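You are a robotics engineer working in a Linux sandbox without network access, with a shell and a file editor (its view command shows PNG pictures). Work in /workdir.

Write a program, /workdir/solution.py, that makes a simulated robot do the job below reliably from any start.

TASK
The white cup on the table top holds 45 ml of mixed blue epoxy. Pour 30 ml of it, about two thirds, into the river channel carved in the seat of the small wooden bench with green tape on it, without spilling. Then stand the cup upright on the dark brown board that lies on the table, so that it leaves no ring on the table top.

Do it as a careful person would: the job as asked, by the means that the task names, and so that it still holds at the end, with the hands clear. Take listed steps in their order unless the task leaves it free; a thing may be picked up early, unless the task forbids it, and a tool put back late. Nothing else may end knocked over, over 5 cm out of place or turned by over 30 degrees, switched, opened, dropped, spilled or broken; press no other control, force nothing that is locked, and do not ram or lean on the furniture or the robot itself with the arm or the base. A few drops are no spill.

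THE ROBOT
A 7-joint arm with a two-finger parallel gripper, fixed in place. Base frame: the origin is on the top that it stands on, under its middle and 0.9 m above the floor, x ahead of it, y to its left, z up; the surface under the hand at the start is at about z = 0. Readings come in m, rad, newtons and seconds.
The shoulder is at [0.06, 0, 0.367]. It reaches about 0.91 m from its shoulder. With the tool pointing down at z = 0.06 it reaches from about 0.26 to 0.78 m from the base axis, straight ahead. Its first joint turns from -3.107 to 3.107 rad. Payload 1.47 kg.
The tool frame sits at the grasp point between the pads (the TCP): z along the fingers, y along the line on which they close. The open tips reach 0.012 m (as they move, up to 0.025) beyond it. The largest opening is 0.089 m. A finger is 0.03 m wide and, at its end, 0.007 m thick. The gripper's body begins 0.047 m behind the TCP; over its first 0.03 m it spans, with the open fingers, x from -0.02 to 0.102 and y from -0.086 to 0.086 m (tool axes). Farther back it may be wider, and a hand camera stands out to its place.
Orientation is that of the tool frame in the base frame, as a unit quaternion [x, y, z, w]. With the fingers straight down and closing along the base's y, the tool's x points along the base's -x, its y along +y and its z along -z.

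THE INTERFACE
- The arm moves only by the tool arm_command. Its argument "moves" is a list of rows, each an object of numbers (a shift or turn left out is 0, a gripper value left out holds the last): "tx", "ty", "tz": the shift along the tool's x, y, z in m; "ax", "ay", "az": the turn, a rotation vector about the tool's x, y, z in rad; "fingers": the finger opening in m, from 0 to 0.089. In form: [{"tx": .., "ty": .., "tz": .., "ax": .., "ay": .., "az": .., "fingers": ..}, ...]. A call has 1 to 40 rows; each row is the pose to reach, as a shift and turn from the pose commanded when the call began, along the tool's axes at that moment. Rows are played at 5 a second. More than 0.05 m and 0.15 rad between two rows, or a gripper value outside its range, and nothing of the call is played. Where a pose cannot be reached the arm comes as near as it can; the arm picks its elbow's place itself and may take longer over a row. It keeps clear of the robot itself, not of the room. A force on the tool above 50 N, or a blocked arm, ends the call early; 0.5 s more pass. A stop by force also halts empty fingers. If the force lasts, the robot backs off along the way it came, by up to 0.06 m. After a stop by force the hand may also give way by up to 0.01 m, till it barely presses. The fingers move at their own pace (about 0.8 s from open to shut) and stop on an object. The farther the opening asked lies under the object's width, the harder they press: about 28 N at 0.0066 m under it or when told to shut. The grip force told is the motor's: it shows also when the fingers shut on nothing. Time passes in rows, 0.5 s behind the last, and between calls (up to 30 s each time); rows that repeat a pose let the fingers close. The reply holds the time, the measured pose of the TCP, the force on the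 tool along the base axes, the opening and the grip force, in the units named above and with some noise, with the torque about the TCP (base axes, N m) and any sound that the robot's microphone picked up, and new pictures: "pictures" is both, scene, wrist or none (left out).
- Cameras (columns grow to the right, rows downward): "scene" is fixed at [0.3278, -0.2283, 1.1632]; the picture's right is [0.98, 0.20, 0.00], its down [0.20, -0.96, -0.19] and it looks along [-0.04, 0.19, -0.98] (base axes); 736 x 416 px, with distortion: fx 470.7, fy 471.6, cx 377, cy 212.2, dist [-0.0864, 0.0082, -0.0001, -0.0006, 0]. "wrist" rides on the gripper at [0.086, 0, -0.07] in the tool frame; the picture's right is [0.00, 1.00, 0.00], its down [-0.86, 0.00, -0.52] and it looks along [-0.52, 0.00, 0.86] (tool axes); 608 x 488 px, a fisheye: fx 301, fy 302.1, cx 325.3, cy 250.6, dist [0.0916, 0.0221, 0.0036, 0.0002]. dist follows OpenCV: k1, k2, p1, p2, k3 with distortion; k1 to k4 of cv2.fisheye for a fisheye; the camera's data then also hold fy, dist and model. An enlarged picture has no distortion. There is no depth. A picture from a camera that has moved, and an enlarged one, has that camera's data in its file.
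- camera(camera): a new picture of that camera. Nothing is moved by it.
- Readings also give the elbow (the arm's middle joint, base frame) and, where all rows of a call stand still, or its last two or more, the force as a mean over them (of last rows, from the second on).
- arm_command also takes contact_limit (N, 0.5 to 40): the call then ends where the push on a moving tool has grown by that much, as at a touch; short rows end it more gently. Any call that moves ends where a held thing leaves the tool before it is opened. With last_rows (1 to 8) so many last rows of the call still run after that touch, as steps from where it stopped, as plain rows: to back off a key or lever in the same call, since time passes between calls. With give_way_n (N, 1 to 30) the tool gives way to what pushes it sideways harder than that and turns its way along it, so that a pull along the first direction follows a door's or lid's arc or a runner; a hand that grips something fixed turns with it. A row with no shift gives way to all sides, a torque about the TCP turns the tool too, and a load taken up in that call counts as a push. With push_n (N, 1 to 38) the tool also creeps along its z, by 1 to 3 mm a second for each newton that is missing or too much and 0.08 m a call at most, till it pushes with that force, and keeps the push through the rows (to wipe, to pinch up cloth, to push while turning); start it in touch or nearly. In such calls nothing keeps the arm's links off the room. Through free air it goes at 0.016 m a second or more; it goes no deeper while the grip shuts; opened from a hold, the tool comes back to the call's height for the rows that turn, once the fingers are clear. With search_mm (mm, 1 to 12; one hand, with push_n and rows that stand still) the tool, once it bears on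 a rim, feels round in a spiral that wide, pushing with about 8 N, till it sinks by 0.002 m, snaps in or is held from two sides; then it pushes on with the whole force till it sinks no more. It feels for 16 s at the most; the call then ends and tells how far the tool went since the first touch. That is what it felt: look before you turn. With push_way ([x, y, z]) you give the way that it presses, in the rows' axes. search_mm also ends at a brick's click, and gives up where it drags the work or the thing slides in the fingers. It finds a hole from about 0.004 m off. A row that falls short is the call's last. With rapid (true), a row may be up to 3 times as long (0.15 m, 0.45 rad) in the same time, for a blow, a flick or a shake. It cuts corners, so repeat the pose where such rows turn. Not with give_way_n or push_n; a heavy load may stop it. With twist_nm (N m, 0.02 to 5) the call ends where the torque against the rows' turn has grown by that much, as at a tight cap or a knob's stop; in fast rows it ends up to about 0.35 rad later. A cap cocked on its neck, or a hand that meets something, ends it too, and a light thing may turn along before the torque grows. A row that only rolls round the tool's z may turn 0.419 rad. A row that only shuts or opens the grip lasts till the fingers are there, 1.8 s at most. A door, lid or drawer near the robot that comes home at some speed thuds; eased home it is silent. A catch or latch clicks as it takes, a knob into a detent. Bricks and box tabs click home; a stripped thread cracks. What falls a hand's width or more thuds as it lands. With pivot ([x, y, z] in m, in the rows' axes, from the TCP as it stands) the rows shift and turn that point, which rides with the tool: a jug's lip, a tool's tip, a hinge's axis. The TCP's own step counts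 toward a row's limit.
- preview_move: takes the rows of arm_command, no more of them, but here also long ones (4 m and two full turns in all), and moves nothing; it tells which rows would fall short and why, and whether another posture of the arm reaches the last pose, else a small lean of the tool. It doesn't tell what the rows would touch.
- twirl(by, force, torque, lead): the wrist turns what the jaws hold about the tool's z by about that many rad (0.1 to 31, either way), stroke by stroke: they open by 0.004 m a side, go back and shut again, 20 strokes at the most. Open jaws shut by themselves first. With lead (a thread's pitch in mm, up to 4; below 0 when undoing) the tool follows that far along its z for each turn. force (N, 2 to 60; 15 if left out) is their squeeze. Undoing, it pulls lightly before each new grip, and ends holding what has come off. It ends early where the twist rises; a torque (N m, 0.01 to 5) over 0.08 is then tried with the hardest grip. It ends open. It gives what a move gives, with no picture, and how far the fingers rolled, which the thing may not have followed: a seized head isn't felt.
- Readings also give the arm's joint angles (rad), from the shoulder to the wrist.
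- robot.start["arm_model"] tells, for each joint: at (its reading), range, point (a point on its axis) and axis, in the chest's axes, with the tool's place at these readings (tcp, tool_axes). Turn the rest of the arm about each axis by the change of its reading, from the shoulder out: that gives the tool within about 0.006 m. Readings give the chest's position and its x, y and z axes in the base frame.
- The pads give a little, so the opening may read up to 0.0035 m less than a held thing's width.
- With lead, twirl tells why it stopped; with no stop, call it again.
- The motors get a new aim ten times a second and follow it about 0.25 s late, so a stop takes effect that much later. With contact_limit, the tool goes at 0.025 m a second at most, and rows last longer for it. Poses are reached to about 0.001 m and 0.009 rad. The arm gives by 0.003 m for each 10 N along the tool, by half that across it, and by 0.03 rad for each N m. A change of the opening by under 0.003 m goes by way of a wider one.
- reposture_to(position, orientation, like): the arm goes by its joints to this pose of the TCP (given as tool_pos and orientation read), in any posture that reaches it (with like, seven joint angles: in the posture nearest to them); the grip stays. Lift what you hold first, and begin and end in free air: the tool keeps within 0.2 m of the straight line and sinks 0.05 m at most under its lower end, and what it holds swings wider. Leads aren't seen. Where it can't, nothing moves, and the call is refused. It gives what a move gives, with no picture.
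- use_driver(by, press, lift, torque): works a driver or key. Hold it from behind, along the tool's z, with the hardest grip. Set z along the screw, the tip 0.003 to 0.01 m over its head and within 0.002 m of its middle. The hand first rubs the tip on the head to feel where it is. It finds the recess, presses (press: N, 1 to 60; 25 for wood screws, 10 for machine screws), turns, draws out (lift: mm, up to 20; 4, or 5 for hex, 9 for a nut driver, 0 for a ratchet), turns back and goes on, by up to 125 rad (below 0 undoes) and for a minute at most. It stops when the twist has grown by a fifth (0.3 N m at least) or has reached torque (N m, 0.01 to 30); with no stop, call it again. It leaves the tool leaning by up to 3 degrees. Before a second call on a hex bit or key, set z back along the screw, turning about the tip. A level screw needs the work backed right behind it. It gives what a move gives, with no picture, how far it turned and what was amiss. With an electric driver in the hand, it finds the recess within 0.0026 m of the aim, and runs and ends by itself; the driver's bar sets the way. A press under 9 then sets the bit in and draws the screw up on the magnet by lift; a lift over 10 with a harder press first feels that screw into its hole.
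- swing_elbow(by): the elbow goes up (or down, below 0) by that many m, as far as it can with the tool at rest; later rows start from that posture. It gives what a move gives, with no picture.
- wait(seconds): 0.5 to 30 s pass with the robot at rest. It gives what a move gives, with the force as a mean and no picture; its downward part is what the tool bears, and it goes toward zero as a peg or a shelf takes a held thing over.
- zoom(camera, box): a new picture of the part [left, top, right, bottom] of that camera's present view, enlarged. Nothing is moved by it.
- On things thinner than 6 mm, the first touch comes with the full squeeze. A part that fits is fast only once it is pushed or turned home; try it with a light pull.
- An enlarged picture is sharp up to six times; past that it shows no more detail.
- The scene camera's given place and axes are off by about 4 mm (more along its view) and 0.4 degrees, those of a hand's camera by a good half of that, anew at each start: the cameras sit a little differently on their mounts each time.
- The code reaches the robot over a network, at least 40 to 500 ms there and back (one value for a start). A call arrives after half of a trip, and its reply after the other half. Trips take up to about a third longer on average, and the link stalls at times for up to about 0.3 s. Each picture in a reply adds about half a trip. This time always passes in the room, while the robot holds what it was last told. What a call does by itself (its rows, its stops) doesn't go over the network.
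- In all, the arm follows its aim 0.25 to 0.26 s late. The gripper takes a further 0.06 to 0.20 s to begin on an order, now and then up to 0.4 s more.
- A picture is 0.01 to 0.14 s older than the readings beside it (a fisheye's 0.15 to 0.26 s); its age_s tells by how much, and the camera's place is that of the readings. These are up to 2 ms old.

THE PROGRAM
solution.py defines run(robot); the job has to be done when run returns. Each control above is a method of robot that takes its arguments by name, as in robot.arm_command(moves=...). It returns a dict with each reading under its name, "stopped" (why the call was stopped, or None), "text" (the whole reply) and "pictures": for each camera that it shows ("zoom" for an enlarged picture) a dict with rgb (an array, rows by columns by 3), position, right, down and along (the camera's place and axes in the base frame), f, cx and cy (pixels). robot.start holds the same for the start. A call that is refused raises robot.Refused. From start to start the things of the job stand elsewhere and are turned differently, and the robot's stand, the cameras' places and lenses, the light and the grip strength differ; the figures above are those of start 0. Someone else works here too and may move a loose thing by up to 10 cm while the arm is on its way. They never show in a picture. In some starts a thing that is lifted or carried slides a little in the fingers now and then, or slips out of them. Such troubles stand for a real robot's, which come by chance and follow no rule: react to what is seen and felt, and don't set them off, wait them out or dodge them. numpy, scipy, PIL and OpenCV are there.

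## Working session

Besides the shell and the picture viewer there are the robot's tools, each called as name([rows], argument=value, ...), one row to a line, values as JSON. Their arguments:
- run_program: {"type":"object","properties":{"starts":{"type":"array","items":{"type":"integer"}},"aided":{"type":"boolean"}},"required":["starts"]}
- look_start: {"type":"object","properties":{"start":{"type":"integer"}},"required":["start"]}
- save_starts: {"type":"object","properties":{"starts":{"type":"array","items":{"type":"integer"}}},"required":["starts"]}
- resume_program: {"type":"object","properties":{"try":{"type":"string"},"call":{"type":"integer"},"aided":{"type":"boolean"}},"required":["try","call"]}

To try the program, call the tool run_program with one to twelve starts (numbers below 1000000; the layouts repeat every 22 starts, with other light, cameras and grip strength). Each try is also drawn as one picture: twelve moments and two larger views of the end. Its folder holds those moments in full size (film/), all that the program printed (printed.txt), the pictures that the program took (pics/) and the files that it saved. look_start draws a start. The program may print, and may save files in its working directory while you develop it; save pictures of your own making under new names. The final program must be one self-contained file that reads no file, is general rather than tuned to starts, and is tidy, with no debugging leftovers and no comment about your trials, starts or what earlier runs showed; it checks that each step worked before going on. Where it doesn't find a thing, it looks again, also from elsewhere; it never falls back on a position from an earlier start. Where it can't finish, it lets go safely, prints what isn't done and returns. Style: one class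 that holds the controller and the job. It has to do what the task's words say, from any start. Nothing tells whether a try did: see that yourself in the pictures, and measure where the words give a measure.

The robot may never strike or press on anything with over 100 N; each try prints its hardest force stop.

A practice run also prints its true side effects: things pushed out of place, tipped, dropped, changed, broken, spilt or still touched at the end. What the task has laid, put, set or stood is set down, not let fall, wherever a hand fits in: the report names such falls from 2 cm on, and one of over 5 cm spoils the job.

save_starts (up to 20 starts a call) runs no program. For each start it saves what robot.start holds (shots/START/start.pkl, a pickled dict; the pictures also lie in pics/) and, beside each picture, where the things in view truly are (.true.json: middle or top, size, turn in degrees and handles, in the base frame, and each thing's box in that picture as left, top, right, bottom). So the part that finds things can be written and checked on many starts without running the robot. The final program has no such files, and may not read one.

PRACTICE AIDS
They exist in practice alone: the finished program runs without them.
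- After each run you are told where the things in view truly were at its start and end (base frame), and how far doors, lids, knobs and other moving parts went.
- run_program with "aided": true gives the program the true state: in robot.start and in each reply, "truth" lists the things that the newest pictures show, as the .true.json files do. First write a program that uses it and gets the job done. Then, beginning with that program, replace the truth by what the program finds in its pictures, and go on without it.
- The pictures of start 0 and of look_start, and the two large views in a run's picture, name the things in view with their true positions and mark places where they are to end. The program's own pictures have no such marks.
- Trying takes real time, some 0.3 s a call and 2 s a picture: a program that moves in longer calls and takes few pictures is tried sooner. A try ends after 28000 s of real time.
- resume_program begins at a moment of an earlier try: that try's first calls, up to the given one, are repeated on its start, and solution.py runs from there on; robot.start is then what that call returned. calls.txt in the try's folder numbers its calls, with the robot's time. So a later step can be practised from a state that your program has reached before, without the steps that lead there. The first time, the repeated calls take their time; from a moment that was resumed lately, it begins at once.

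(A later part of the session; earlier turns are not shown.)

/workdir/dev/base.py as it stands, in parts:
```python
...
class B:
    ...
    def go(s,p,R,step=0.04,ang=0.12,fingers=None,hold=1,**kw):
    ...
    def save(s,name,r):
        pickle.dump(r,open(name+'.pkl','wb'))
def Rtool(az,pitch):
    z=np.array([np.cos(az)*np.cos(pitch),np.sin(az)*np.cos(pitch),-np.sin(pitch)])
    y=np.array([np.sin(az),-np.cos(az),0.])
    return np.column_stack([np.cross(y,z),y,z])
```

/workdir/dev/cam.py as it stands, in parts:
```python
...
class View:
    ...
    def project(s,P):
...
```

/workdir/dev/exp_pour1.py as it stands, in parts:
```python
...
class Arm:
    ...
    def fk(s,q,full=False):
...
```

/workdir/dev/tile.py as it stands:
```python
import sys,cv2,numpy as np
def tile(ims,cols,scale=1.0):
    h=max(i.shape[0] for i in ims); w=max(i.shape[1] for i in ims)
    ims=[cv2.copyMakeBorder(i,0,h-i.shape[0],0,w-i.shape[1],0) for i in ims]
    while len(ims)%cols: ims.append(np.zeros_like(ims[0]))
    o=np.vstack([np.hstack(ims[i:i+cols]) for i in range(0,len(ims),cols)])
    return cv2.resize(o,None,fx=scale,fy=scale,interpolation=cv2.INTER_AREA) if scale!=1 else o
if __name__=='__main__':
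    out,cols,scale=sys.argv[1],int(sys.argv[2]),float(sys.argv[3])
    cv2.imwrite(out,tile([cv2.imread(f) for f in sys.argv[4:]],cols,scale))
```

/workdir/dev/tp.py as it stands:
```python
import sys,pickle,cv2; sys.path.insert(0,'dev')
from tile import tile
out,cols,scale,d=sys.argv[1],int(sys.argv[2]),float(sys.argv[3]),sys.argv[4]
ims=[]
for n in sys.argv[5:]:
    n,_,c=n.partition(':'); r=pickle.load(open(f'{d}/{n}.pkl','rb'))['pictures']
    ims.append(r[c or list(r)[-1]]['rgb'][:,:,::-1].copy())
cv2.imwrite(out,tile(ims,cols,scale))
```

```bash
cd /workdir; cut -c1-200 runs/006_start5/printed.txt | head -22;  python3 dev/tp.py out/a.png 4 0.75 runs/006_start5 at grip over t50 t60w t64w t66w t68w t72 t72w endz sz2
```

```text
[-5.47355092e-01  1.62471647e-01 -6.22116759e-04  2.22706964e+00
 -1.02922102e-03 -1.20642312e-01  1.22434350e-03]
pre 6.7 [-0.543, 0.719, -0.005, 2.36, -0.007, -0.81, 0.007] 0.0891 0.0 [-0.05, -0.19, -0.12] [0.5461, -0.2959, 0.1157]
at 9.9 [-0.545, 0.923, -0.007, 2.096, -0.009, -0.75, 0.009] 0.0891 0.1 [-0.47, -0.02, -0.27] [0.5913, -0.3239, 0.0713]
[-0.09, -0.01, -0.04]
grip 23.9 [-0.538, 0.915, -0.01, 2.1, 0.003, -0.754, 0.009] 0.0652 12.3 [-1.23, 0.75, 4.95] [0.5918, -0.3247, 0.0758]
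time_s: 23.9
tool_pos: [0.5918, -0.3247, 0.0758]
orientation: [0.87, -0.246, 0.41, 0.116]
ft_force: [-1.6, -0.3, 6.8]
mean force: [-1.23, 0.75, 4.95]
torque: [-0.08, 0.01, -0.01]
finger_gap: 0.0652
grip_force: 12.3
joint angles: [-0.538, 0.915, -0.01, 2.1, 0.003, -0.754, 0.009]
elbow: [0.2886, -0.1367, 0.5061]
joints allow a turn about the tool's z of: [5.061, -5.061]
chest position: [0.0001, -0.0, 0.3669]
chest axes: [[1.0, 0.0, 0.0001], [0.0, 1.0, -0.0001], [-0.0001, 0.0001, 1.0]]
heard: crack
[{'name': 'mixing cup', 'centre': [0.599, -0.33, 0.047], 'size': [0.088, 0.086, 0.095], 'yaw': -164.0, 'tilt': 0, 'foot_top_z': [0.0, 0.095]}]
lift 26.9 [-0.522, 0.206, -0.026, 2.271, -0.002, -0.209, 0.009] 0.0642 10.8 [-0.07, 0.37, -0.38] [0.591, -0.3233, 0.3207]
```

View /workdir/out/a.png

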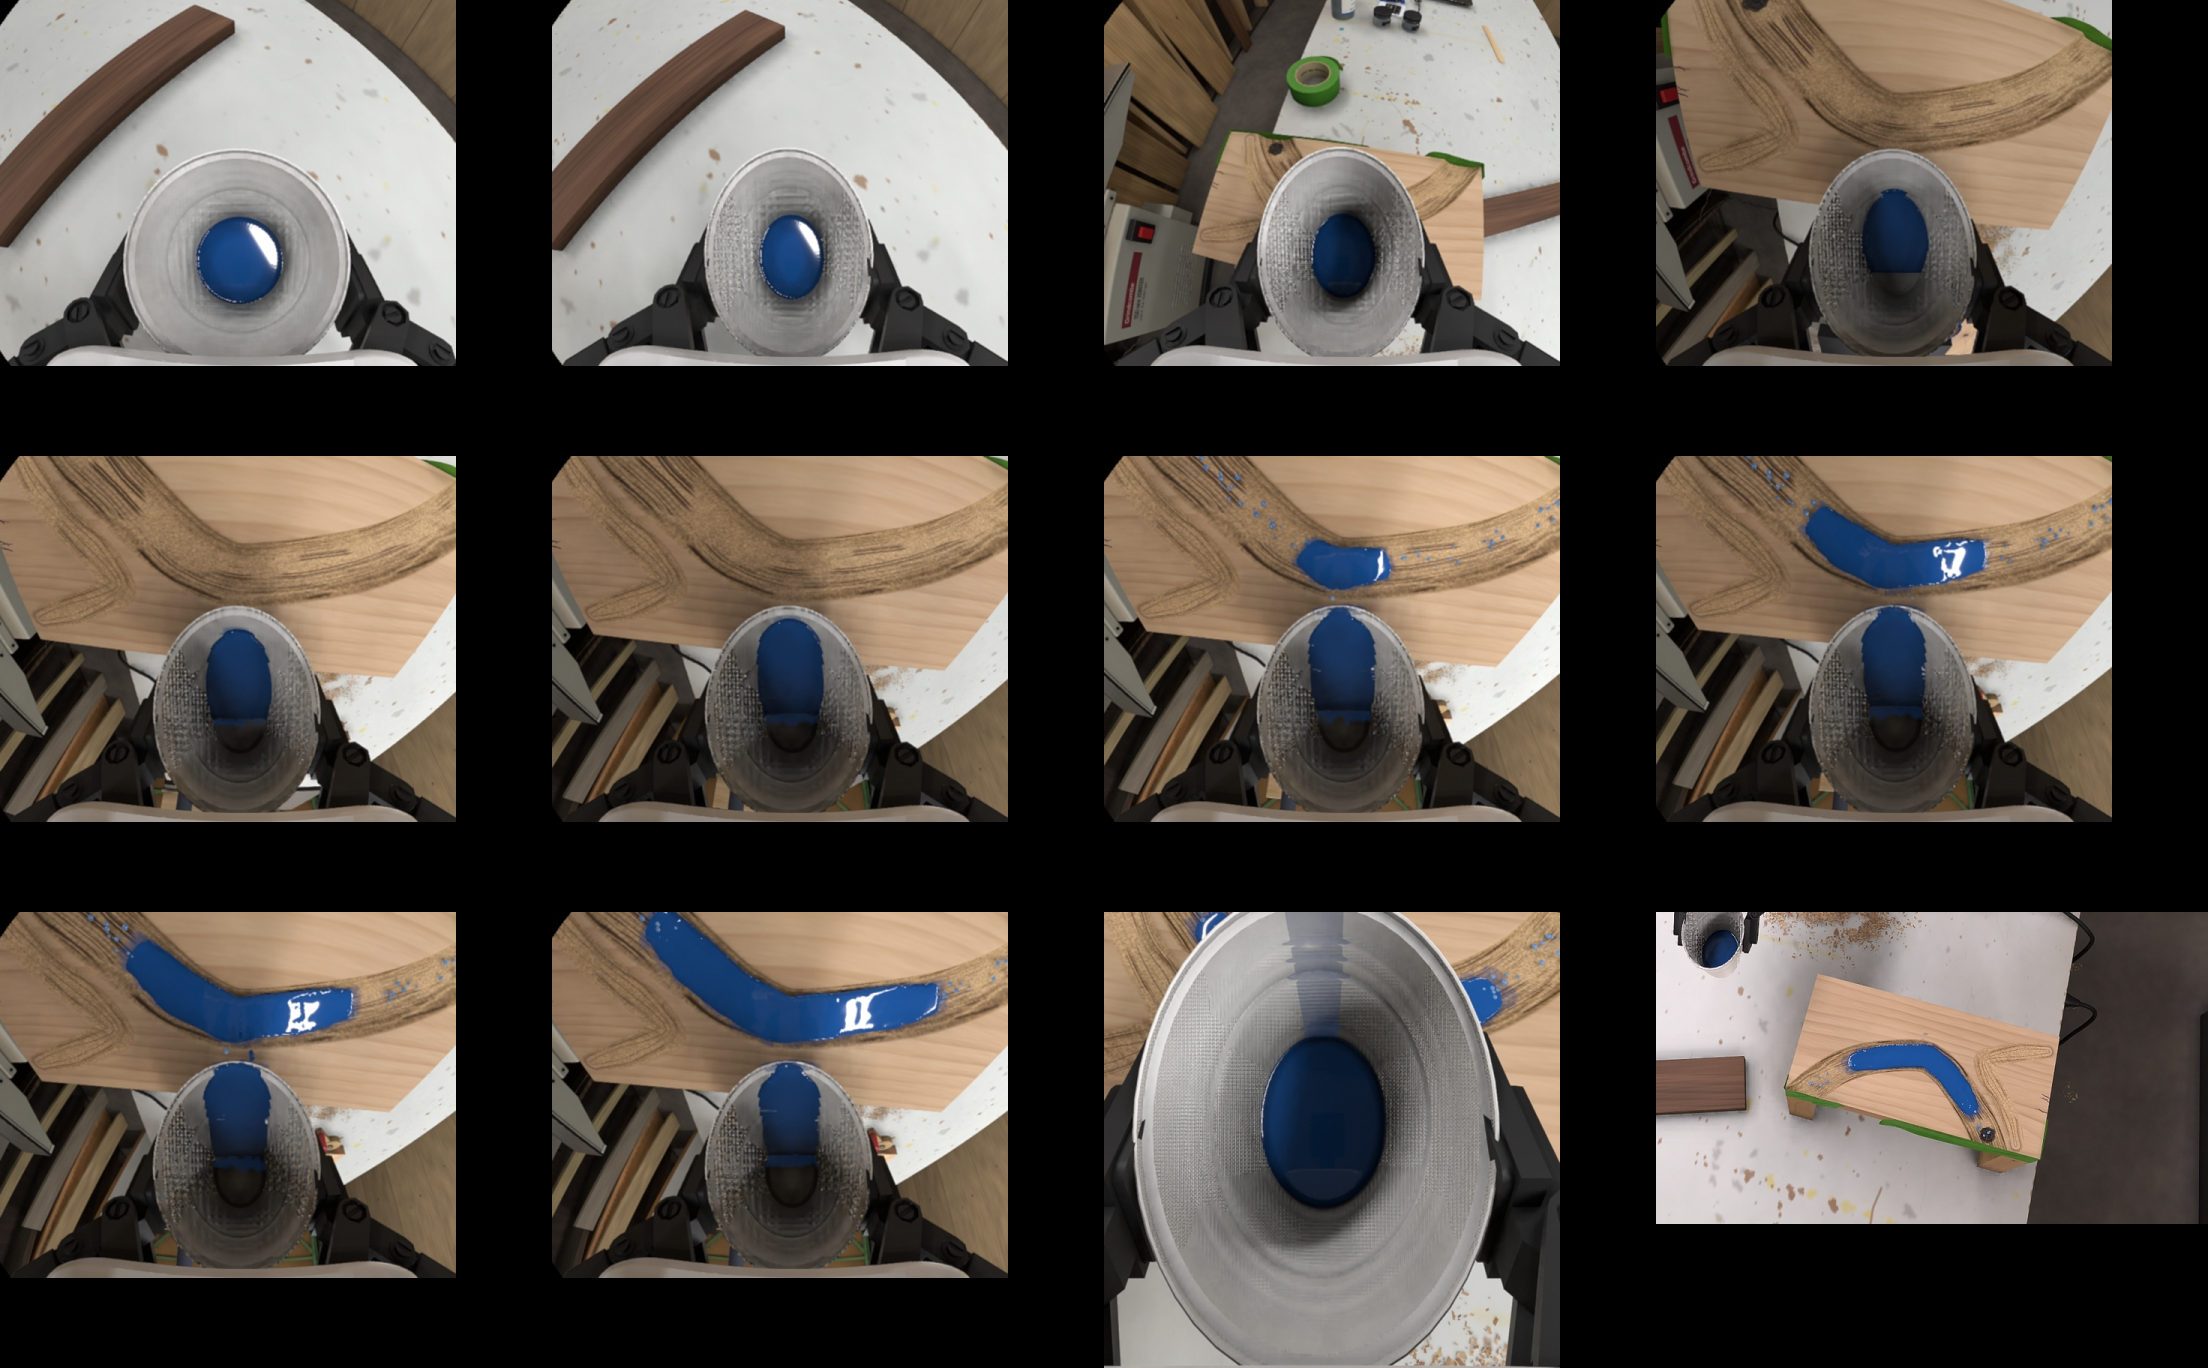

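```bash
cd /workdir; head -5 runs/006_start5/calls.txt; cat dev/base.py dev/kin.py dev/cam.py > solution.py; cat >> solution.py <<'E'
def run(robot):
    b=B(robot)
    for i,g in enumerate(np.arange(0.086,0.073,-0.0005)):
        r=robot.arm_command(moves=[dict(fingers=float(g))]*6,pictures='wrist' if i%4==0 else 'none')
        b.save(f'g{i}',r)
        print(round(g,4),r['time_s'],r['finger_gap'],r['grip_force'],r.get('mean force'),r['tool_pos'],[l for l in r['text'].split('\n') if 'heard' in l],[t['centre'] for t in r['truth'] if 'cup' in t['name']])
        if 'crack' in r['text']: break
E
```

```text
1 3.9 s reposture_to
2 6.7 s arm_command
3 9.9 s arm_command
4 20.9 s wait
5 23.9 s arm_command
```

resume_program(try="006_start5", call=3, aided=true)

```text
start 5: the program ran to its end; ended at 49 s after 18 calls; force stops 0; side effects: mixing cup broken; mixing cup is still touched; picture: runs/007_start5/film.png
truly, at the start (base frame, m): mixing cup middle [0.596, -0.327, 0.047], turned -164.0 degrees; model bench middle [0.696, 0.106, 0.1], turned 91.0 degrees; walnut offcut middle [0.804, -0.279, 0.01], turned 19.0 degrees; rasp disc middle [0.233, -0.057, 0.101], turned to 0.0 degrees (shut 0.0, open 360.0)
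truly, at the end (base frame, m): mixing cup middle [0.599, -0.329, 0.047], turned -164.0 degrees; model bench middle [0.696, 0.106, 0.1], turned 91.0 degrees; walnut offcut middle [0.804, -0.279, 0.01], turned 19.0 degrees; short tape strip middle [0.762, -0.007, 0.183], turned 91.0 degrees; cam clamp lever middle [0.222, -0.226, 0.016], turned to 0.0 degrees (shut 0.0, open 90.0); rasp disc middle [0.233, -0.057, 0.101], turned to 0.0 degrees (shut 0.0, open 360.0)
truly, parts that move: rasp disc turns from 0 (shut) to 360 (open) degrees: 0 at the start, 0 to 0 on the way, 0 at the end; cam clamp lever turns from 0 (shut) to 90 (open) degrees: 0 at the start, 0 to 0 on the way, 0 at the end
0.086 11.8 0.0863 0.1 [0.01, 0.12, -0.07] [0.5905, -0.3242, 0.0715] [] [[0.596, -0.327, 0.047]]
0.0855 14.0 0.0863 0.1 [-0.11, -0.08, -0.41] [0.5905, -0.3242, 0.0715] [] [[0.596, -0.327, 0.047]]
0.085 16.1 0.0847 0.3 [-0.05, -0.06, 0.1] [0.5905, -0.3242, 0.0715] [] [[0.596, -0.328, 0.047]]
0.0845 18.1 0.0847 0.7 [-0.01, 0.1, 0.17] [0.5905, -0.3242, 0.0715] [] [[0.596, -0.328, 0.047]]
0.084 20.1 0.0843 1.2 [-0.04, -0.28, 0.13] [0.5904, -0.3242, 0.0715] [] [[0.596, -0.328, 0.047]]
0.0835 22.3 0.0848 0.1 [-0.09, -0.03, 0.04] [0.5904, -0.3242, 0.0714] [] [[0.596, -0.328, 0.047]]
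0.083 24.3 0.0845 0.4 [-0.09, 0.02, 0.11] [0.5905, -0.3242, 0.0714] [] [[0.596, -0.328, 0.047]]
0.0825 26.8 0.0829 0.0 [-0.21, 0.24, 0.9] [0.5902, -0.3238, 0.0705] [] [[0.597, -0.328, 0.047]]
0.082 28.9 0.0829 0.1 [-0.22, -0.01, 0.21] [0.5905, -0.324, 0.0706] [] [[0.597, -0.328, 0.047]]
0.0815 31.1 0.0817 0.3 [-0.3, 0.05, 0.69] [0.5901, -0.324, 0.0699] [] [[0.597, -0.328, 0.047]]
0.081 33.5 0.0809 0.0 [-0.18, 0.17, 0.62] [0.5906, -0.3241, 0.0701] [] [[0.598, -0.329, 0.047]]
0.0805 35.5 0.0809 0.0 [0.0, -0.1, -0.02] [0.5905, -0.3241, 0.0701] [] [[0.598, -0.329, 0.047]]
0.08 37.6 0.0806 0.1 [-0.04, 0.06, 0.06] [0.5905, -0.3241, 0.0701] [] [[0.598, -0.329, 0.047]]
0.0795 39.8 0.0806 0.3 [-0.1, -0.14, 0.06] [0.5905, -0.3241, 0.0701] [] [[0.598, -0.329, 0.047]]
0.079 42.4 0.0792 1.3 [-0.29, 0.08, 0.18] [0.5905, -0.3241, 0.0701] [] [[0.599, -0.329, 0.047]]
0.0785 44.4 0.0787 0.8 [0.0, 0.06, -0.09] [0.5905, -0.3241, 0.0701] [] [[0.599, -0.329, 0.047]]
0.078 46.4 0.0787 0.7 [-0.21, 0.05, -0.29] [0.5905, -0.3241, 0.0701] [] [[0.599, -0.329, 0.047]]
0.0775 49.3 0.0771 0.1 [-0.44, 0.08, 0.32] [0.5903, -0.324, 0.0695] ['heard: crack'] [[0.599, -0.329, 0.047]]
```

```bash
cd /workdir; python3 dev/tp.py out/a.png 3 1 runs/007_start5 g0 g8 g16; ls runs/007_start5/film; python3 - <<'E'
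import cv2,glob,sys
sys.path.insert(0,'dev')
a=cv2.imread('out/a.png'); f=cv2.imread('runs/007_start5/film.png'); print(f.shape)
import numpy as np
cv2.imwrite('out/a.png',np.vstack([a,cv2.copyMakeBorder(f[-400:],0,0,0,a.shape[1]-f.shape[1],0)]))
E
```

```text
00_0s.png
01_7s.png
02_7s.png
03_12s.png
04_18s.png
05_24s.png
06_24s.png
07_31s.png
08_38s.png
09_45s.png
10_45s.png
11_49s.png
(1000, 1280, 3)
```

View /workdir/out/a.png

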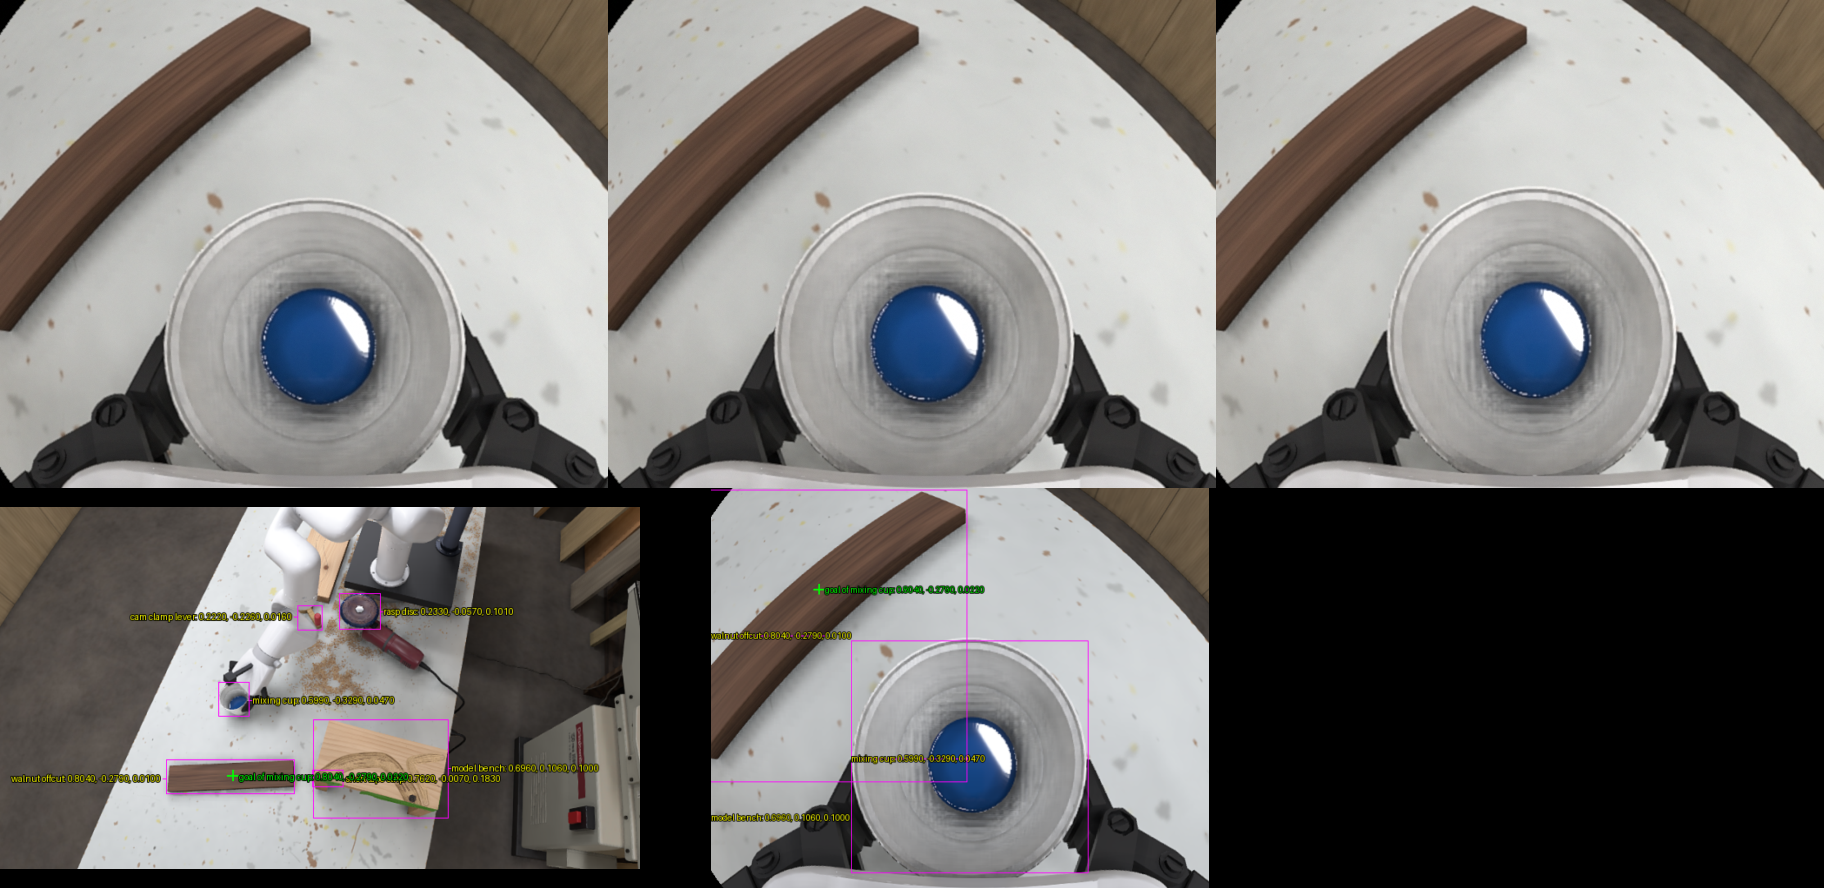

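```bash
cd /workdir; cat dev/base.py dev/kin.py dev/cam.py > solution.py; cat >> solution.py <<'E'
def run(robot):
    b=B(robot)
    c=np.array([0.596,-0.327,0]); az=np.arctan2(c[1],c[0]-0.06)
    def f(gs,tag='',pic=None):
        r=robot.arm_command(moves=[dict(fingers=float(g)) for g in gs]); t0=b.last['time_s']; b.last=r
        print(tag,round(gs[-1],4),'dt',round(r['time_s']-t0,1),r['finger_gap'],r['grip_force'],r.get('mean force'),[l for l in r['text'].split('\n') if 'heard' in l],[t['centre'] for t in r['truth'] if 'cup' in t['name']])
        if pic: b.save(pic,robot.zoom(camera='wrist',box=[150,170,490,480]))
        return r
    for g in (.084,.082,.081,.08,.079,.078,.077):
        f([g]*4,'air'); f([.089]*3)
    f(list(np.arange(.088,.0779,-.001)),'ramp'); f([.089]*3)
    R=Rtool(az,np.radians(35)); g=c+[0,0,0.055]-0.016*R[:,2]
    b.go(g-0.05*R[:,2],R); b.go(g,R,step=.01,hold=3)
    f([.089]*3,'open','o0')
    for i,g in enumerate(np.arange(0.084,0.070,-0.001)):
        r=f([g]*5,'close',f'c{i}')
        if 'crack' in r['text']: break
        f([.089]*3,'open',f'o{i+1}')
E
```

```text
(no output)
```

resume_program(try="006_start5", call=2, aided=true)

```text
start 5: the program ran to its end; ended at 112 s after 76 calls; force stops 0; side effects: none; picture: runs/008_start5/film.png
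truly, at the start (base frame, m): mixing cup middle [0.596, -0.327, 0.047], turned -164.0 degrees; model bench middle [0.696, 0.106, 0.1], turned 91.0 degrees; walnut offcut middle [0.804, -0.279, 0.01], turned 19.0 degrees; rasp disc middle [0.233, -0.057, 0.101], turned to 0.0 degrees (shut 0.0, open 360.0)
truly, at the end (base frame, m): mixing cup middle [0.6, -0.33, 0.047], turned -164.0 degrees; model bench middle [0.696, 0.106, 0.1], turned 91.0 degrees; walnut offcut middle [0.804, -0.279, 0.01], turned 19.0 degrees; short tape strip middle [0.762, -0.007, 0.183], turned 91.0 degrees; cam clamp lever middle [0.222, -0.226, 0.016], turned to 0.0 degrees (shut 0.0, open 90.0); rasp disc middle [0.233, -0.057, 0.101], turned to 0.0 degrees (shut 0.0, open 360.0)
truly, parts that move: rasp disc turns from 0 (shut) to 360 (open) degrees: 0 at the start, 0 to 0 on the way, 0 at the end; cam clamp lever turns from 0 (shut) to 90 (open) degrees: 0 at the start, 0 to 0 on the way, 0 at the end
.27, 0.02] [] [[0.596, -0.327, 0.047]]
 0.089 dt 1.6 0.0887 0.0 [0.07, 0.13, 0.21] [] [[0.596, -0.327, 0.047]]
ramp 0.078 dt 4.1 0.078 0.1 [0.09, -0.03, 0.05] [] [[0.596, -0.327, 0.047]]
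 0.089 dt 1.6 0.0887 0.1 [0.09, 0.25, 0.09] [] [[0.596, -0.327, 0.047]]
open 0.089 dt 1.5 0.0887 0.1 [-0.33, -0.02, -0.16] [] [[0.596, -0.327, 0.047]]
close 0.084 dt 2.5 0.084 0.1 [0.21, -0.27, -0.23] [] [[0.596, -0.327, 0.047]]
open 0.089 dt 2.2 0.0888 0.1 [-0.13, -0.14, 0.15] [] [[0.596, -0.327, 0.047]]
close 0.083 dt 2.5 0.0829 0.0 [-0.09, -0.13, -0.05] [] [[0.596, -0.327, 0.047]]
open 0.089 dt 2.1 0.0887 0.1 [0.3, -0.14, -0.08] [] [[0.596, -0.327, 0.047]]
close 0.082 dt 2.6 0.0824 0.1 [-0.02, -0.22, -0.05] [] [[0.596, -0.327, 0.047]]
open 0.089 dt 2.1 0.0889 0.1 [-0.01, 0.32, -0.32] [] [[0.596, -0.327, 0.047]]
close 0.081 dt 2.7 0.0808 0.2 [-0.06, -0.22, -0.24] [] [[0.596, -0.327, 0.047]]
open 0.089 dt 2.4 0.0888 0.0 [0.11, -0.1, 0.01] [] [[0.596, -0.327, 0.047]]
close 0.08 dt 2.5 0.0803 1.1 [-0.18, -0.15, 0.09] [] [[0.596, -0.327, 0.047]]
open 0.089 dt 2.2 0.0886 0.1 [-0.06, -0.07, 0.17] [] [[0.596, -0.327, 0.047]]
close 0.079 dt 2.7 0.0792 1.5 [-0.13, -0.04, 0.33] [] [[0.596, -0.327, 0.047]]
open 0.089 dt 2.2 0.0889 0.0 [-0.22, 0.17, 0.09] [] [[0.596, -0.327, 0.047]]
close 0.078 dt 2.7 0.0791 1.1 [-0.23, 0.02, 0.72] [] [[0.596, -0.327, 0.047]]
open 0.089 dt 2.3 0.0888 0.0 [-0.12, 0.15, 0.08] [] [[0.596, -0.327, 0.047]]
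close 0.077 dt 2.6 0.078 3.0 [-0.15, 0.03, 0.73] [] [[0.596, -0.327, 0.047]]
open 0.089 dt 2.3 0.0888 0.1 [0.02, 0.18, 0.3] [] [[0.596, -0.327, 0.047]]
close 0.076 dt 2.8 0.077 4.0 [-0.39, 0.14, 0.92] [] [[0.597, -0.328, 0.047]]
open 0.089 dt 2.3 0.0888 0.0 [-0.01, 0.25, 0.24] [] [[0.597, -0.328, 0.047]]
close 0.075 dt 2.6 0.077 4.4 [-0.18, 0.14, 1.0] [] [[0.597, -0.328, 0.047]]
open 0.089 dt 2.1 0.0885 0.1 [-0.06, -0.01, 0.13] [] [[0.597, -0.328, 0.047]]
close 0.074 dt 2.7 0.076 5.5 [-0.34, 0.09, 1.43] [] [[0.598, -0.329, 0.047]]
open 0.089 dt 2.4 0.0889 0.0 [-0.03, 0.04, 0.46] [] [[0.598, -0.328, 0.047]]
close 0.073 dt 2.7 0.0754 7.0 [-0.12, -0.2, 1.36] [] [[0.598, -0.329, 0.047]]
open 0.089 dt 2.1 0.0886 0.1 [0.25, 0.01, 0.6] [] [[0.598, -0.329, 0.047]]
close 0.072 dt 2.8 0.0748 7.2 [-0.59, 0.16, 1.5] [] [[0.599, -0.329, 0.047]]
open 0.089 dt 2.3 0.0887 0.1 [0.11, 0.17, 0.8] [] [[0.599, -0.329, 0.047]]
close 0.071 dt 2.8 0.0736 7.5 [-0.36, 0.29, 1.85] [] [[0.6, -0.33, 0.047]]
open 0.089 dt 2.1 0.0888 0.0 [-0.13, 0.39, 0.35] [] [[0.6, -0.33, 0.047]]
```

```bash
cd /workdir; head -14 runs/008_start5/printed.txt | cut -c1-50 | grep air; python3 dev/tp.py out/a.png 3 0.8 runs/008_start5 o0 c7 o8 c10 c13 o14
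```

```text
air 0.084 dt 2.0 0.084 0.1 [-0.13, -0.1, 0.06] [] 
air 0.082 dt 1.9 0.0818 0.2 [-0.06, 0.0, -0.05] []
air 0.081 dt 1.9 0.0808 0.0 [0.06, 0.07, -0.12] []
air 0.08 dt 1.8 0.0803 0.0 [-0.25, 0.08, 0.04] [] 
air 0.079 dt 1.9 0.0789 0.1 [-0.06, 0.02, 0.13] []
air 0.078 dt 2.0 0.0779 0.0 [-0.11, 0.03, 0.04] []
air 0.077 dt 2.1 0.0767 0.0 [-0.15, -0.27, 0.02] [
```

View /workdir/out/a.png

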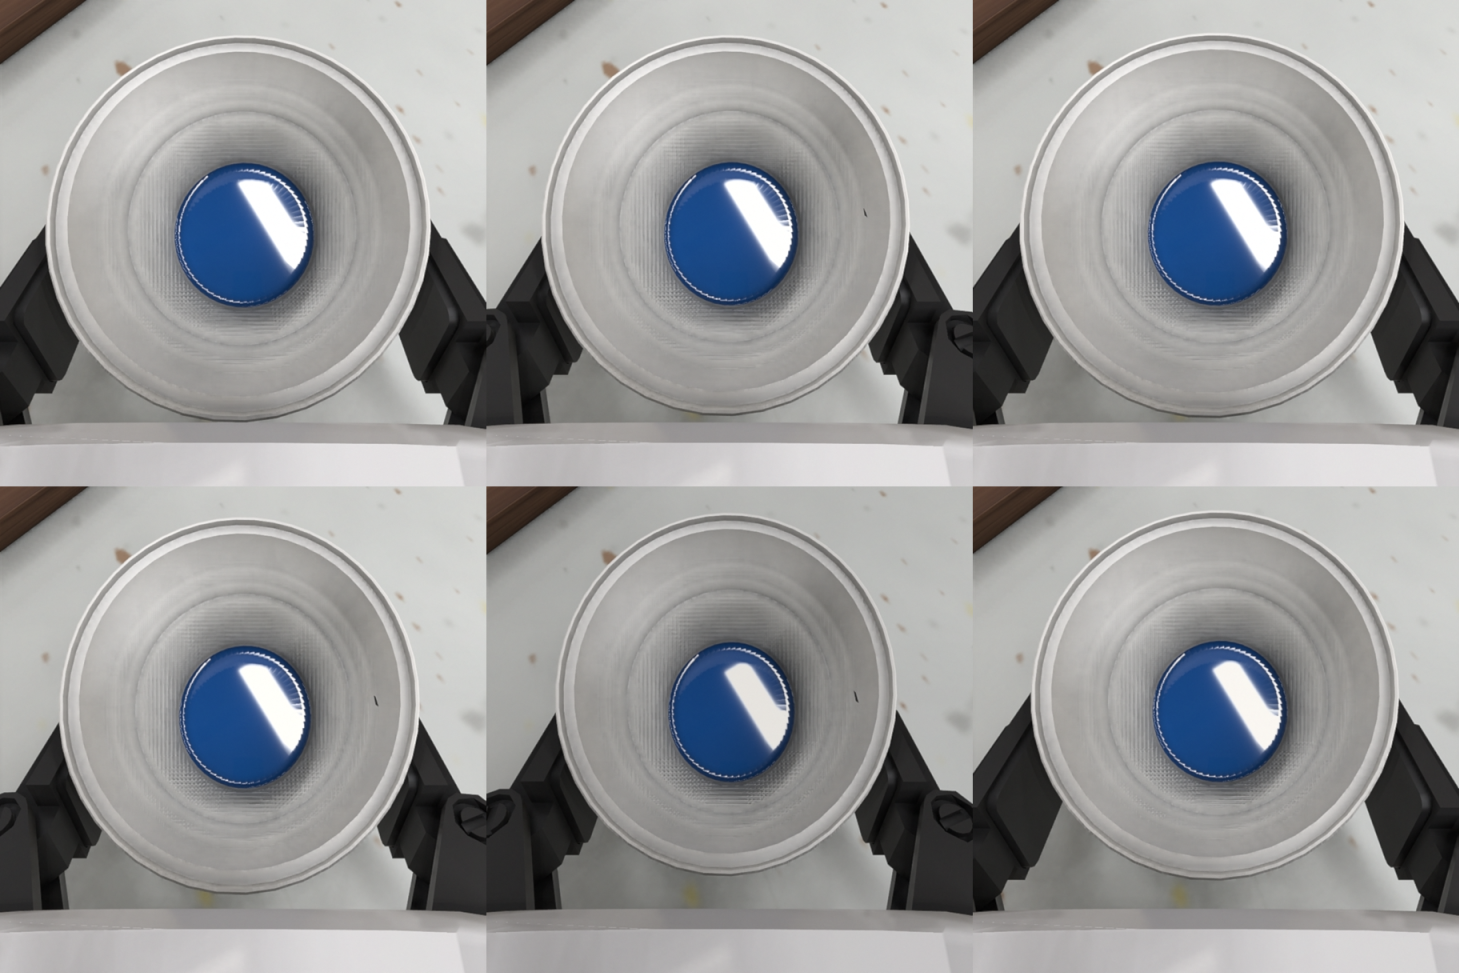

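```bash
cd /workdir; python3 - <<'E'
import pickle
for n in ['o0','c0','o1','c4','o5','c7','o8','c10','o11','c13','o14']:
    r=pickle.load(open(f'runs/008_start5/{n}.pkl','rb')); print(n,r['pictures']['zoom']['position'],r['pictures']['zoom']['along'],r['pictures']['zoom']['f'],list(r.keys()))
E
```

```text
o0 [ 0.5757 -0.3153  0.1754] [ 0.345  -0.2109 -0.9146] 427.2 ['stopped', 'text', '1.42 times; it has an f, cx and cy of its own', 'truth', 'pictures']
c0 [ 0.5757 -0.3153  0.1754] [ 0.3451 -0.2109 -0.9146] 427.2 ['stopped', 'text', '1.42 times; it has an f, cx and cy of its own', 'truth', 'pictures']
o1 [ 0.5757 -0.3153  0.1754] [ 0.345  -0.211  -0.9146] 427.2 ['stopped', 'text', '1.42 times; it has an f, cx and cy of its own', 'truth', 'pictures']
c4 [ 0.5757 -0.3153  0.1754] [ 0.3451 -0.2109 -0.9146] 427.2 ['stopped', 'text', '1.42 times; it has an f, cx and cy of its own', 'truth', 'pictures']
o5 [ 0.5757 -0.3153  0.1753] [ 0.345  -0.2109 -0.9146] 427.2 ['stopped', 'text', '1.42 times; it has an f, cx and cy of its own', 'truth', 'pictures']
c7 [ 0.5758 -0.3152  0.1764] [ 0.3463 -0.2121 -0.9139] 427.2 ['stopped', 'text', '1.42 times; it has an f, cx and cy of its own', 'truth', 'pictures']
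o8 [ 0.5757 -0.3152  0.1755] [ 0.3463 -0.212  -0.9138] 427.2 ['stopped', 'text', '1.42 times; it has an f, cx and cy of its own', 'truth', 'pictures']
c10 [ 0.5756 -0.3158  0.176 ] [ 0.3468 -0.2104 -0.914 ] 427.2 ['stopped', 'text', '1.42 times; it has an f, cx and cy of its own', 'truth', 'pictures']
o11 [ 0.5757 -0.3158  0.176 ] [ 0.3469 -0.2104 -0.914 ] 427.2 ['stopped', 'text', '1.42 times; it has an f, cx and cy of its own', 'truth', 'pictures']
c13 [ 0.5751 -0.3154  0.1768] [ 0.3505 -0.2141 -0.9118] 427.2 ['stopped', 'text', '1.42 times; it has an f, cx and cy of its own', 'truth', 'pictures']
o14 [ 0.5761 -0.3161  0.1756] [ 0.3481 -0.2063 -0.9145] 427.2 ['stopped', 'text', '1.42 times; it has an f, cx and cy of its own', 'truth', 'pictures']
```

```bash
cd /workdir; cat > dev/t4.py <<'E'
import pickle,sys; sys.path.insert(0,'dev')
from cam import *; from kin import *; from tile import tile
# link, from, to (zero posture, relative to the shoulder), radius
LINKS=[(0,(0,0,-.1),(0,0,0),.065),
(1,(0,.03,0),(0,.11,0),.06),(1,(0,.11,0),(0,.1,.1),.055),(1,(0,.1,.1),(0,0,.15),.055),
(2,(0,0,.15),(.0525,0,.293),.055),(2,(.0525,-.02,.293),(.0525,.05,.293),.055),
(3,(.0525,.06,.293),(.0525,.1,.293),.055),(3,(.0525,.1,.293),(-.025,0,.37),.05),(3,(-.025,0,.37),(-.025,0,.46),.048),
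(4,(-.025,0,.46),(-.025,0,.5),.048),(4,(-.025,0,.5),(-.025,.075,.58),.03),(4,(-.025,.075,.58),(-.025,.075,.6355),.035),
(5,(-.025,.05,.6355),(-.025,-.03,.6355),.045),(5,(-.025,0,.6355),(-.101,0,.6355),.045),(5,(-.101,0,.63),(-.101,0,.71),.045),
(6,(-.101,0,.71),(-.101,0,.80),.042)]
ims=[]
src=[('shots/0/start.pkl',),('shots/1/start.pkl',),('shots/7/start.pkl',),('shots/14/start.pkl',),('shots/16/start.pkl',),('shots/10/start.pkl',)]
for s, in src:
    d=pickle.load(open(s,'rb')); a=Arm(d); v=View(d['pictures']['scene'])
    Rs,ts,p,R,_=a.fk(np.array([d['joint angles']]))
    im=cv2.resize(v.rgb[:,:,::-1],None,fx=1.5,fy=1.5); sh=a.pt[0]; U=[]
    for l,A,Bb,r in LINKS:
        m=np.zeros(im.shape[:2],np.uint8)
        for t in np.linspace(0,1,12):
            P=Rs[l][0]@(sh+np.array(A)*(1-t)+np.array(Bb)*t)+ts[l][0]
            uv=v.project(P)*1.5; rr=r*v.f[0]*1.5/((P-v.pos)@v.R[2]); U.append(uv)
            cv2.circle(m,(int(uv[0]),int(uv[1])),int(rr),1,-1)
        col=[(0,0,0),(255,0,0),(0,160,0),(0,0,255),(255,0,255),(0,160,255),(200,200,0)][l]
        cv2.drawContours(im,cv2.findContours(m,0,2)[0],-1,col,1)
    c=np.clip(np.mean(U,0),[320,300],[im.shape[1]-320,im.shape[0]-300]).astype(int)
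    ims.append(im[c[1]-300:c[1]+300,c[0]-320:c[0]+320])
cv2.imwrite('out/a.png',tile(ims,3))
E
python3 dev/t4.py
```

```text
(no output)
```

View /workdir/out/a.png

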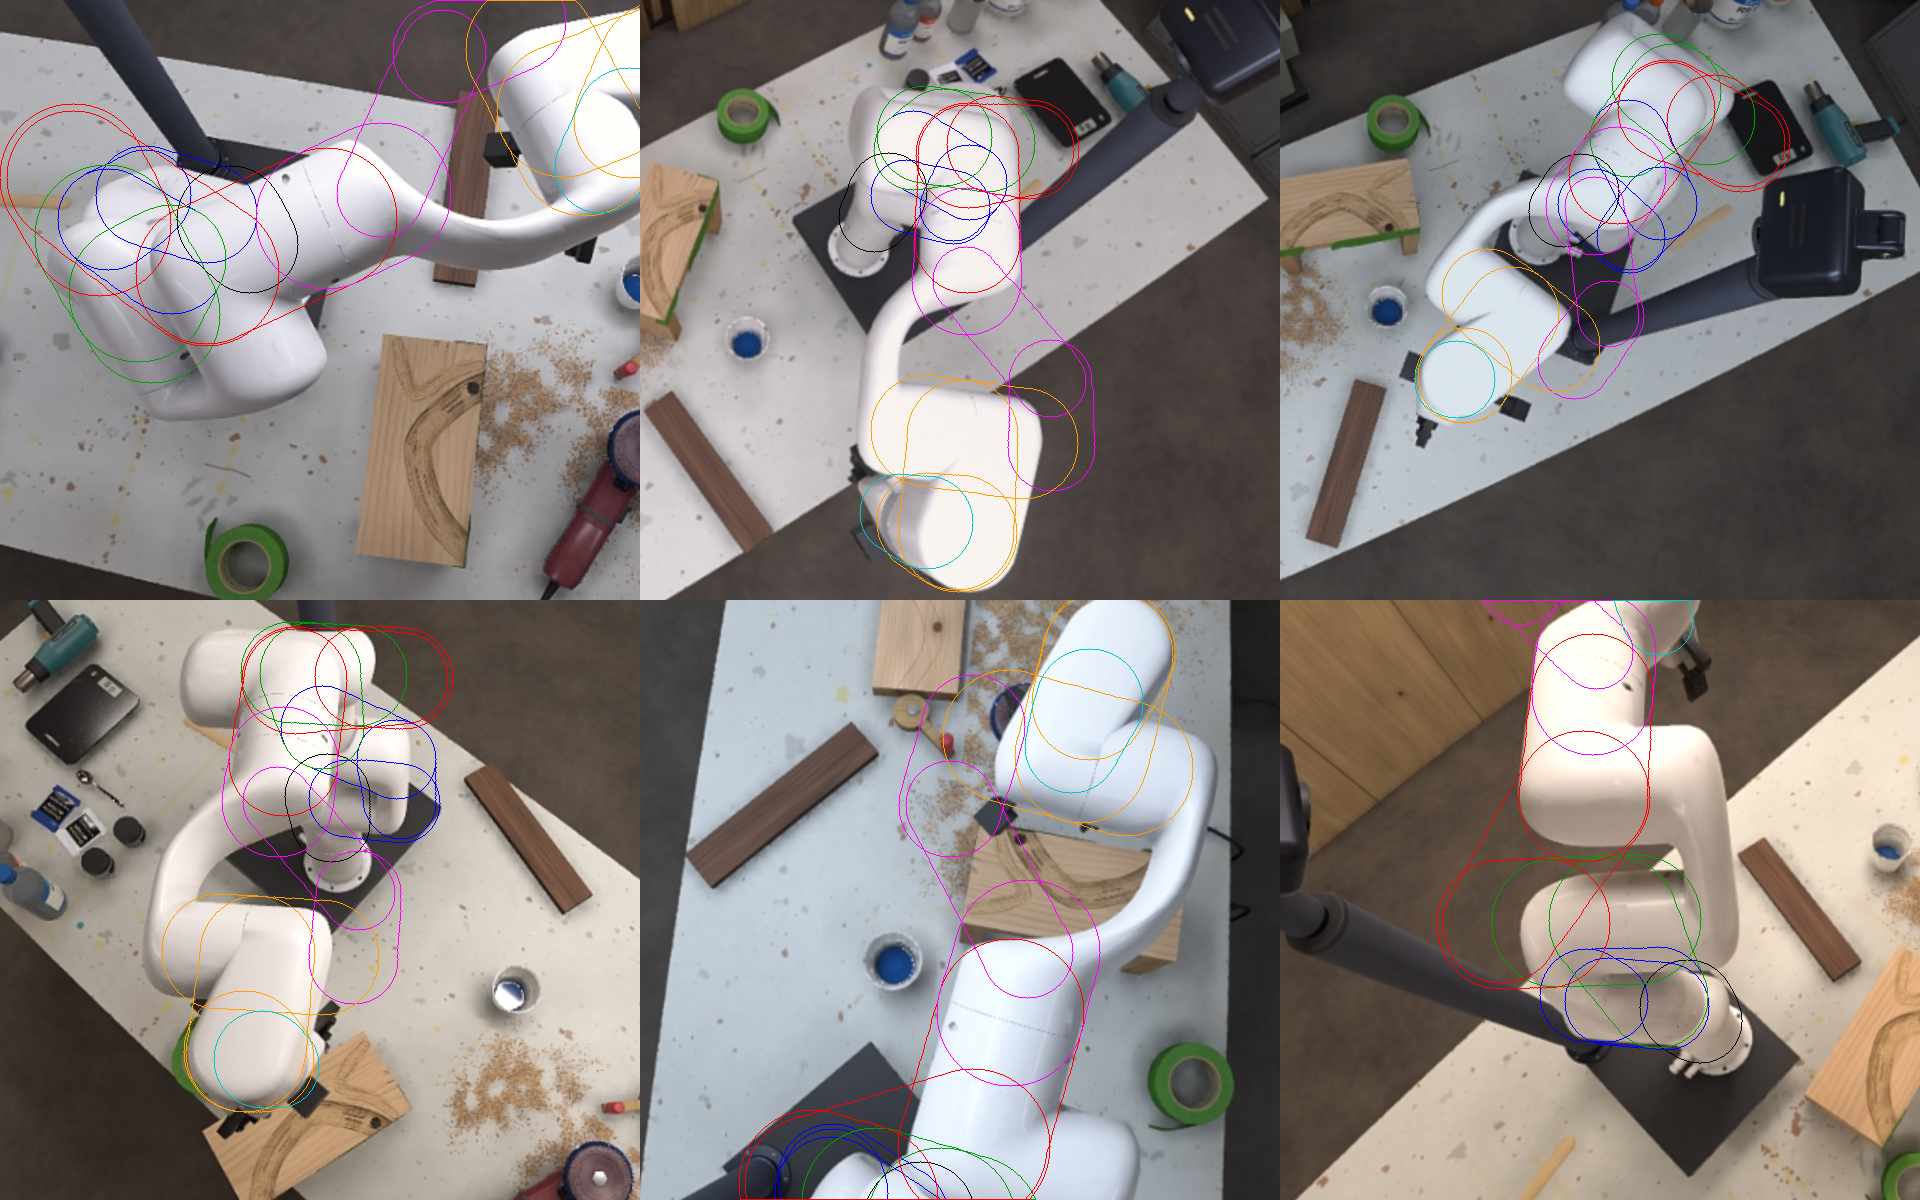

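```bash
cd /workdir; python3 - <<'E'
s=open('dev/t4.py').read()
i=s.index('LINKS='); j=s.index('ims=[]')
s=s[:i]+'''LINKS=[(0,(0,0,-.1),(0,0,0),.06),
(1,(0,.0,0),(0,.09,0),.055),(1,(0,.09,0),(0,.09,.12),.05),(1,(0,.09,.12),(0,0,.13),.055),
(2,(0,0,.13),(0,0,.22),.055),(2,(0,0,.22),(.0525,0,.293),.055),(2,(.0525,0,.293),(.0525,-.09,.293),.055),
(3,(.0525,-.1,.293),(-.025,-.1,.37),.045),(3,(-.025,-.1,.37),(-.025,0,.37),.05),(3,(-.025,0,.37),(-.025,0,.47),.05),
(4,(-.025,0,.5),(-.025,-.075,.56),.03),(4,(-.025,-.075,.56),(-.025,-.075,.6355),.032),
(5,(-.025,-.06,.6355),(-.025,.01,.6355),.047),(5,(-.025,0,.6355),(-.101,0,.6355),.047),(5,(-.101,0,.63),(-.101,0,.71),.047),
(6,(-.101,0,.71),(-.101,0,.795),.04)]
'''+s[j:]
s=s.replace("('shots/7/start.pkl',)","('shots/6/start.pkl',)").replace("('shots/10/start.pkl',)","('shots/22/start.pkl',)").replace("('shots/0/start.pkl',)","('shots/3/start.pkl',)")
open('dev/t4.py','w').write(s)
E
python3 dev/t4.py
```

```text
(no output)
```

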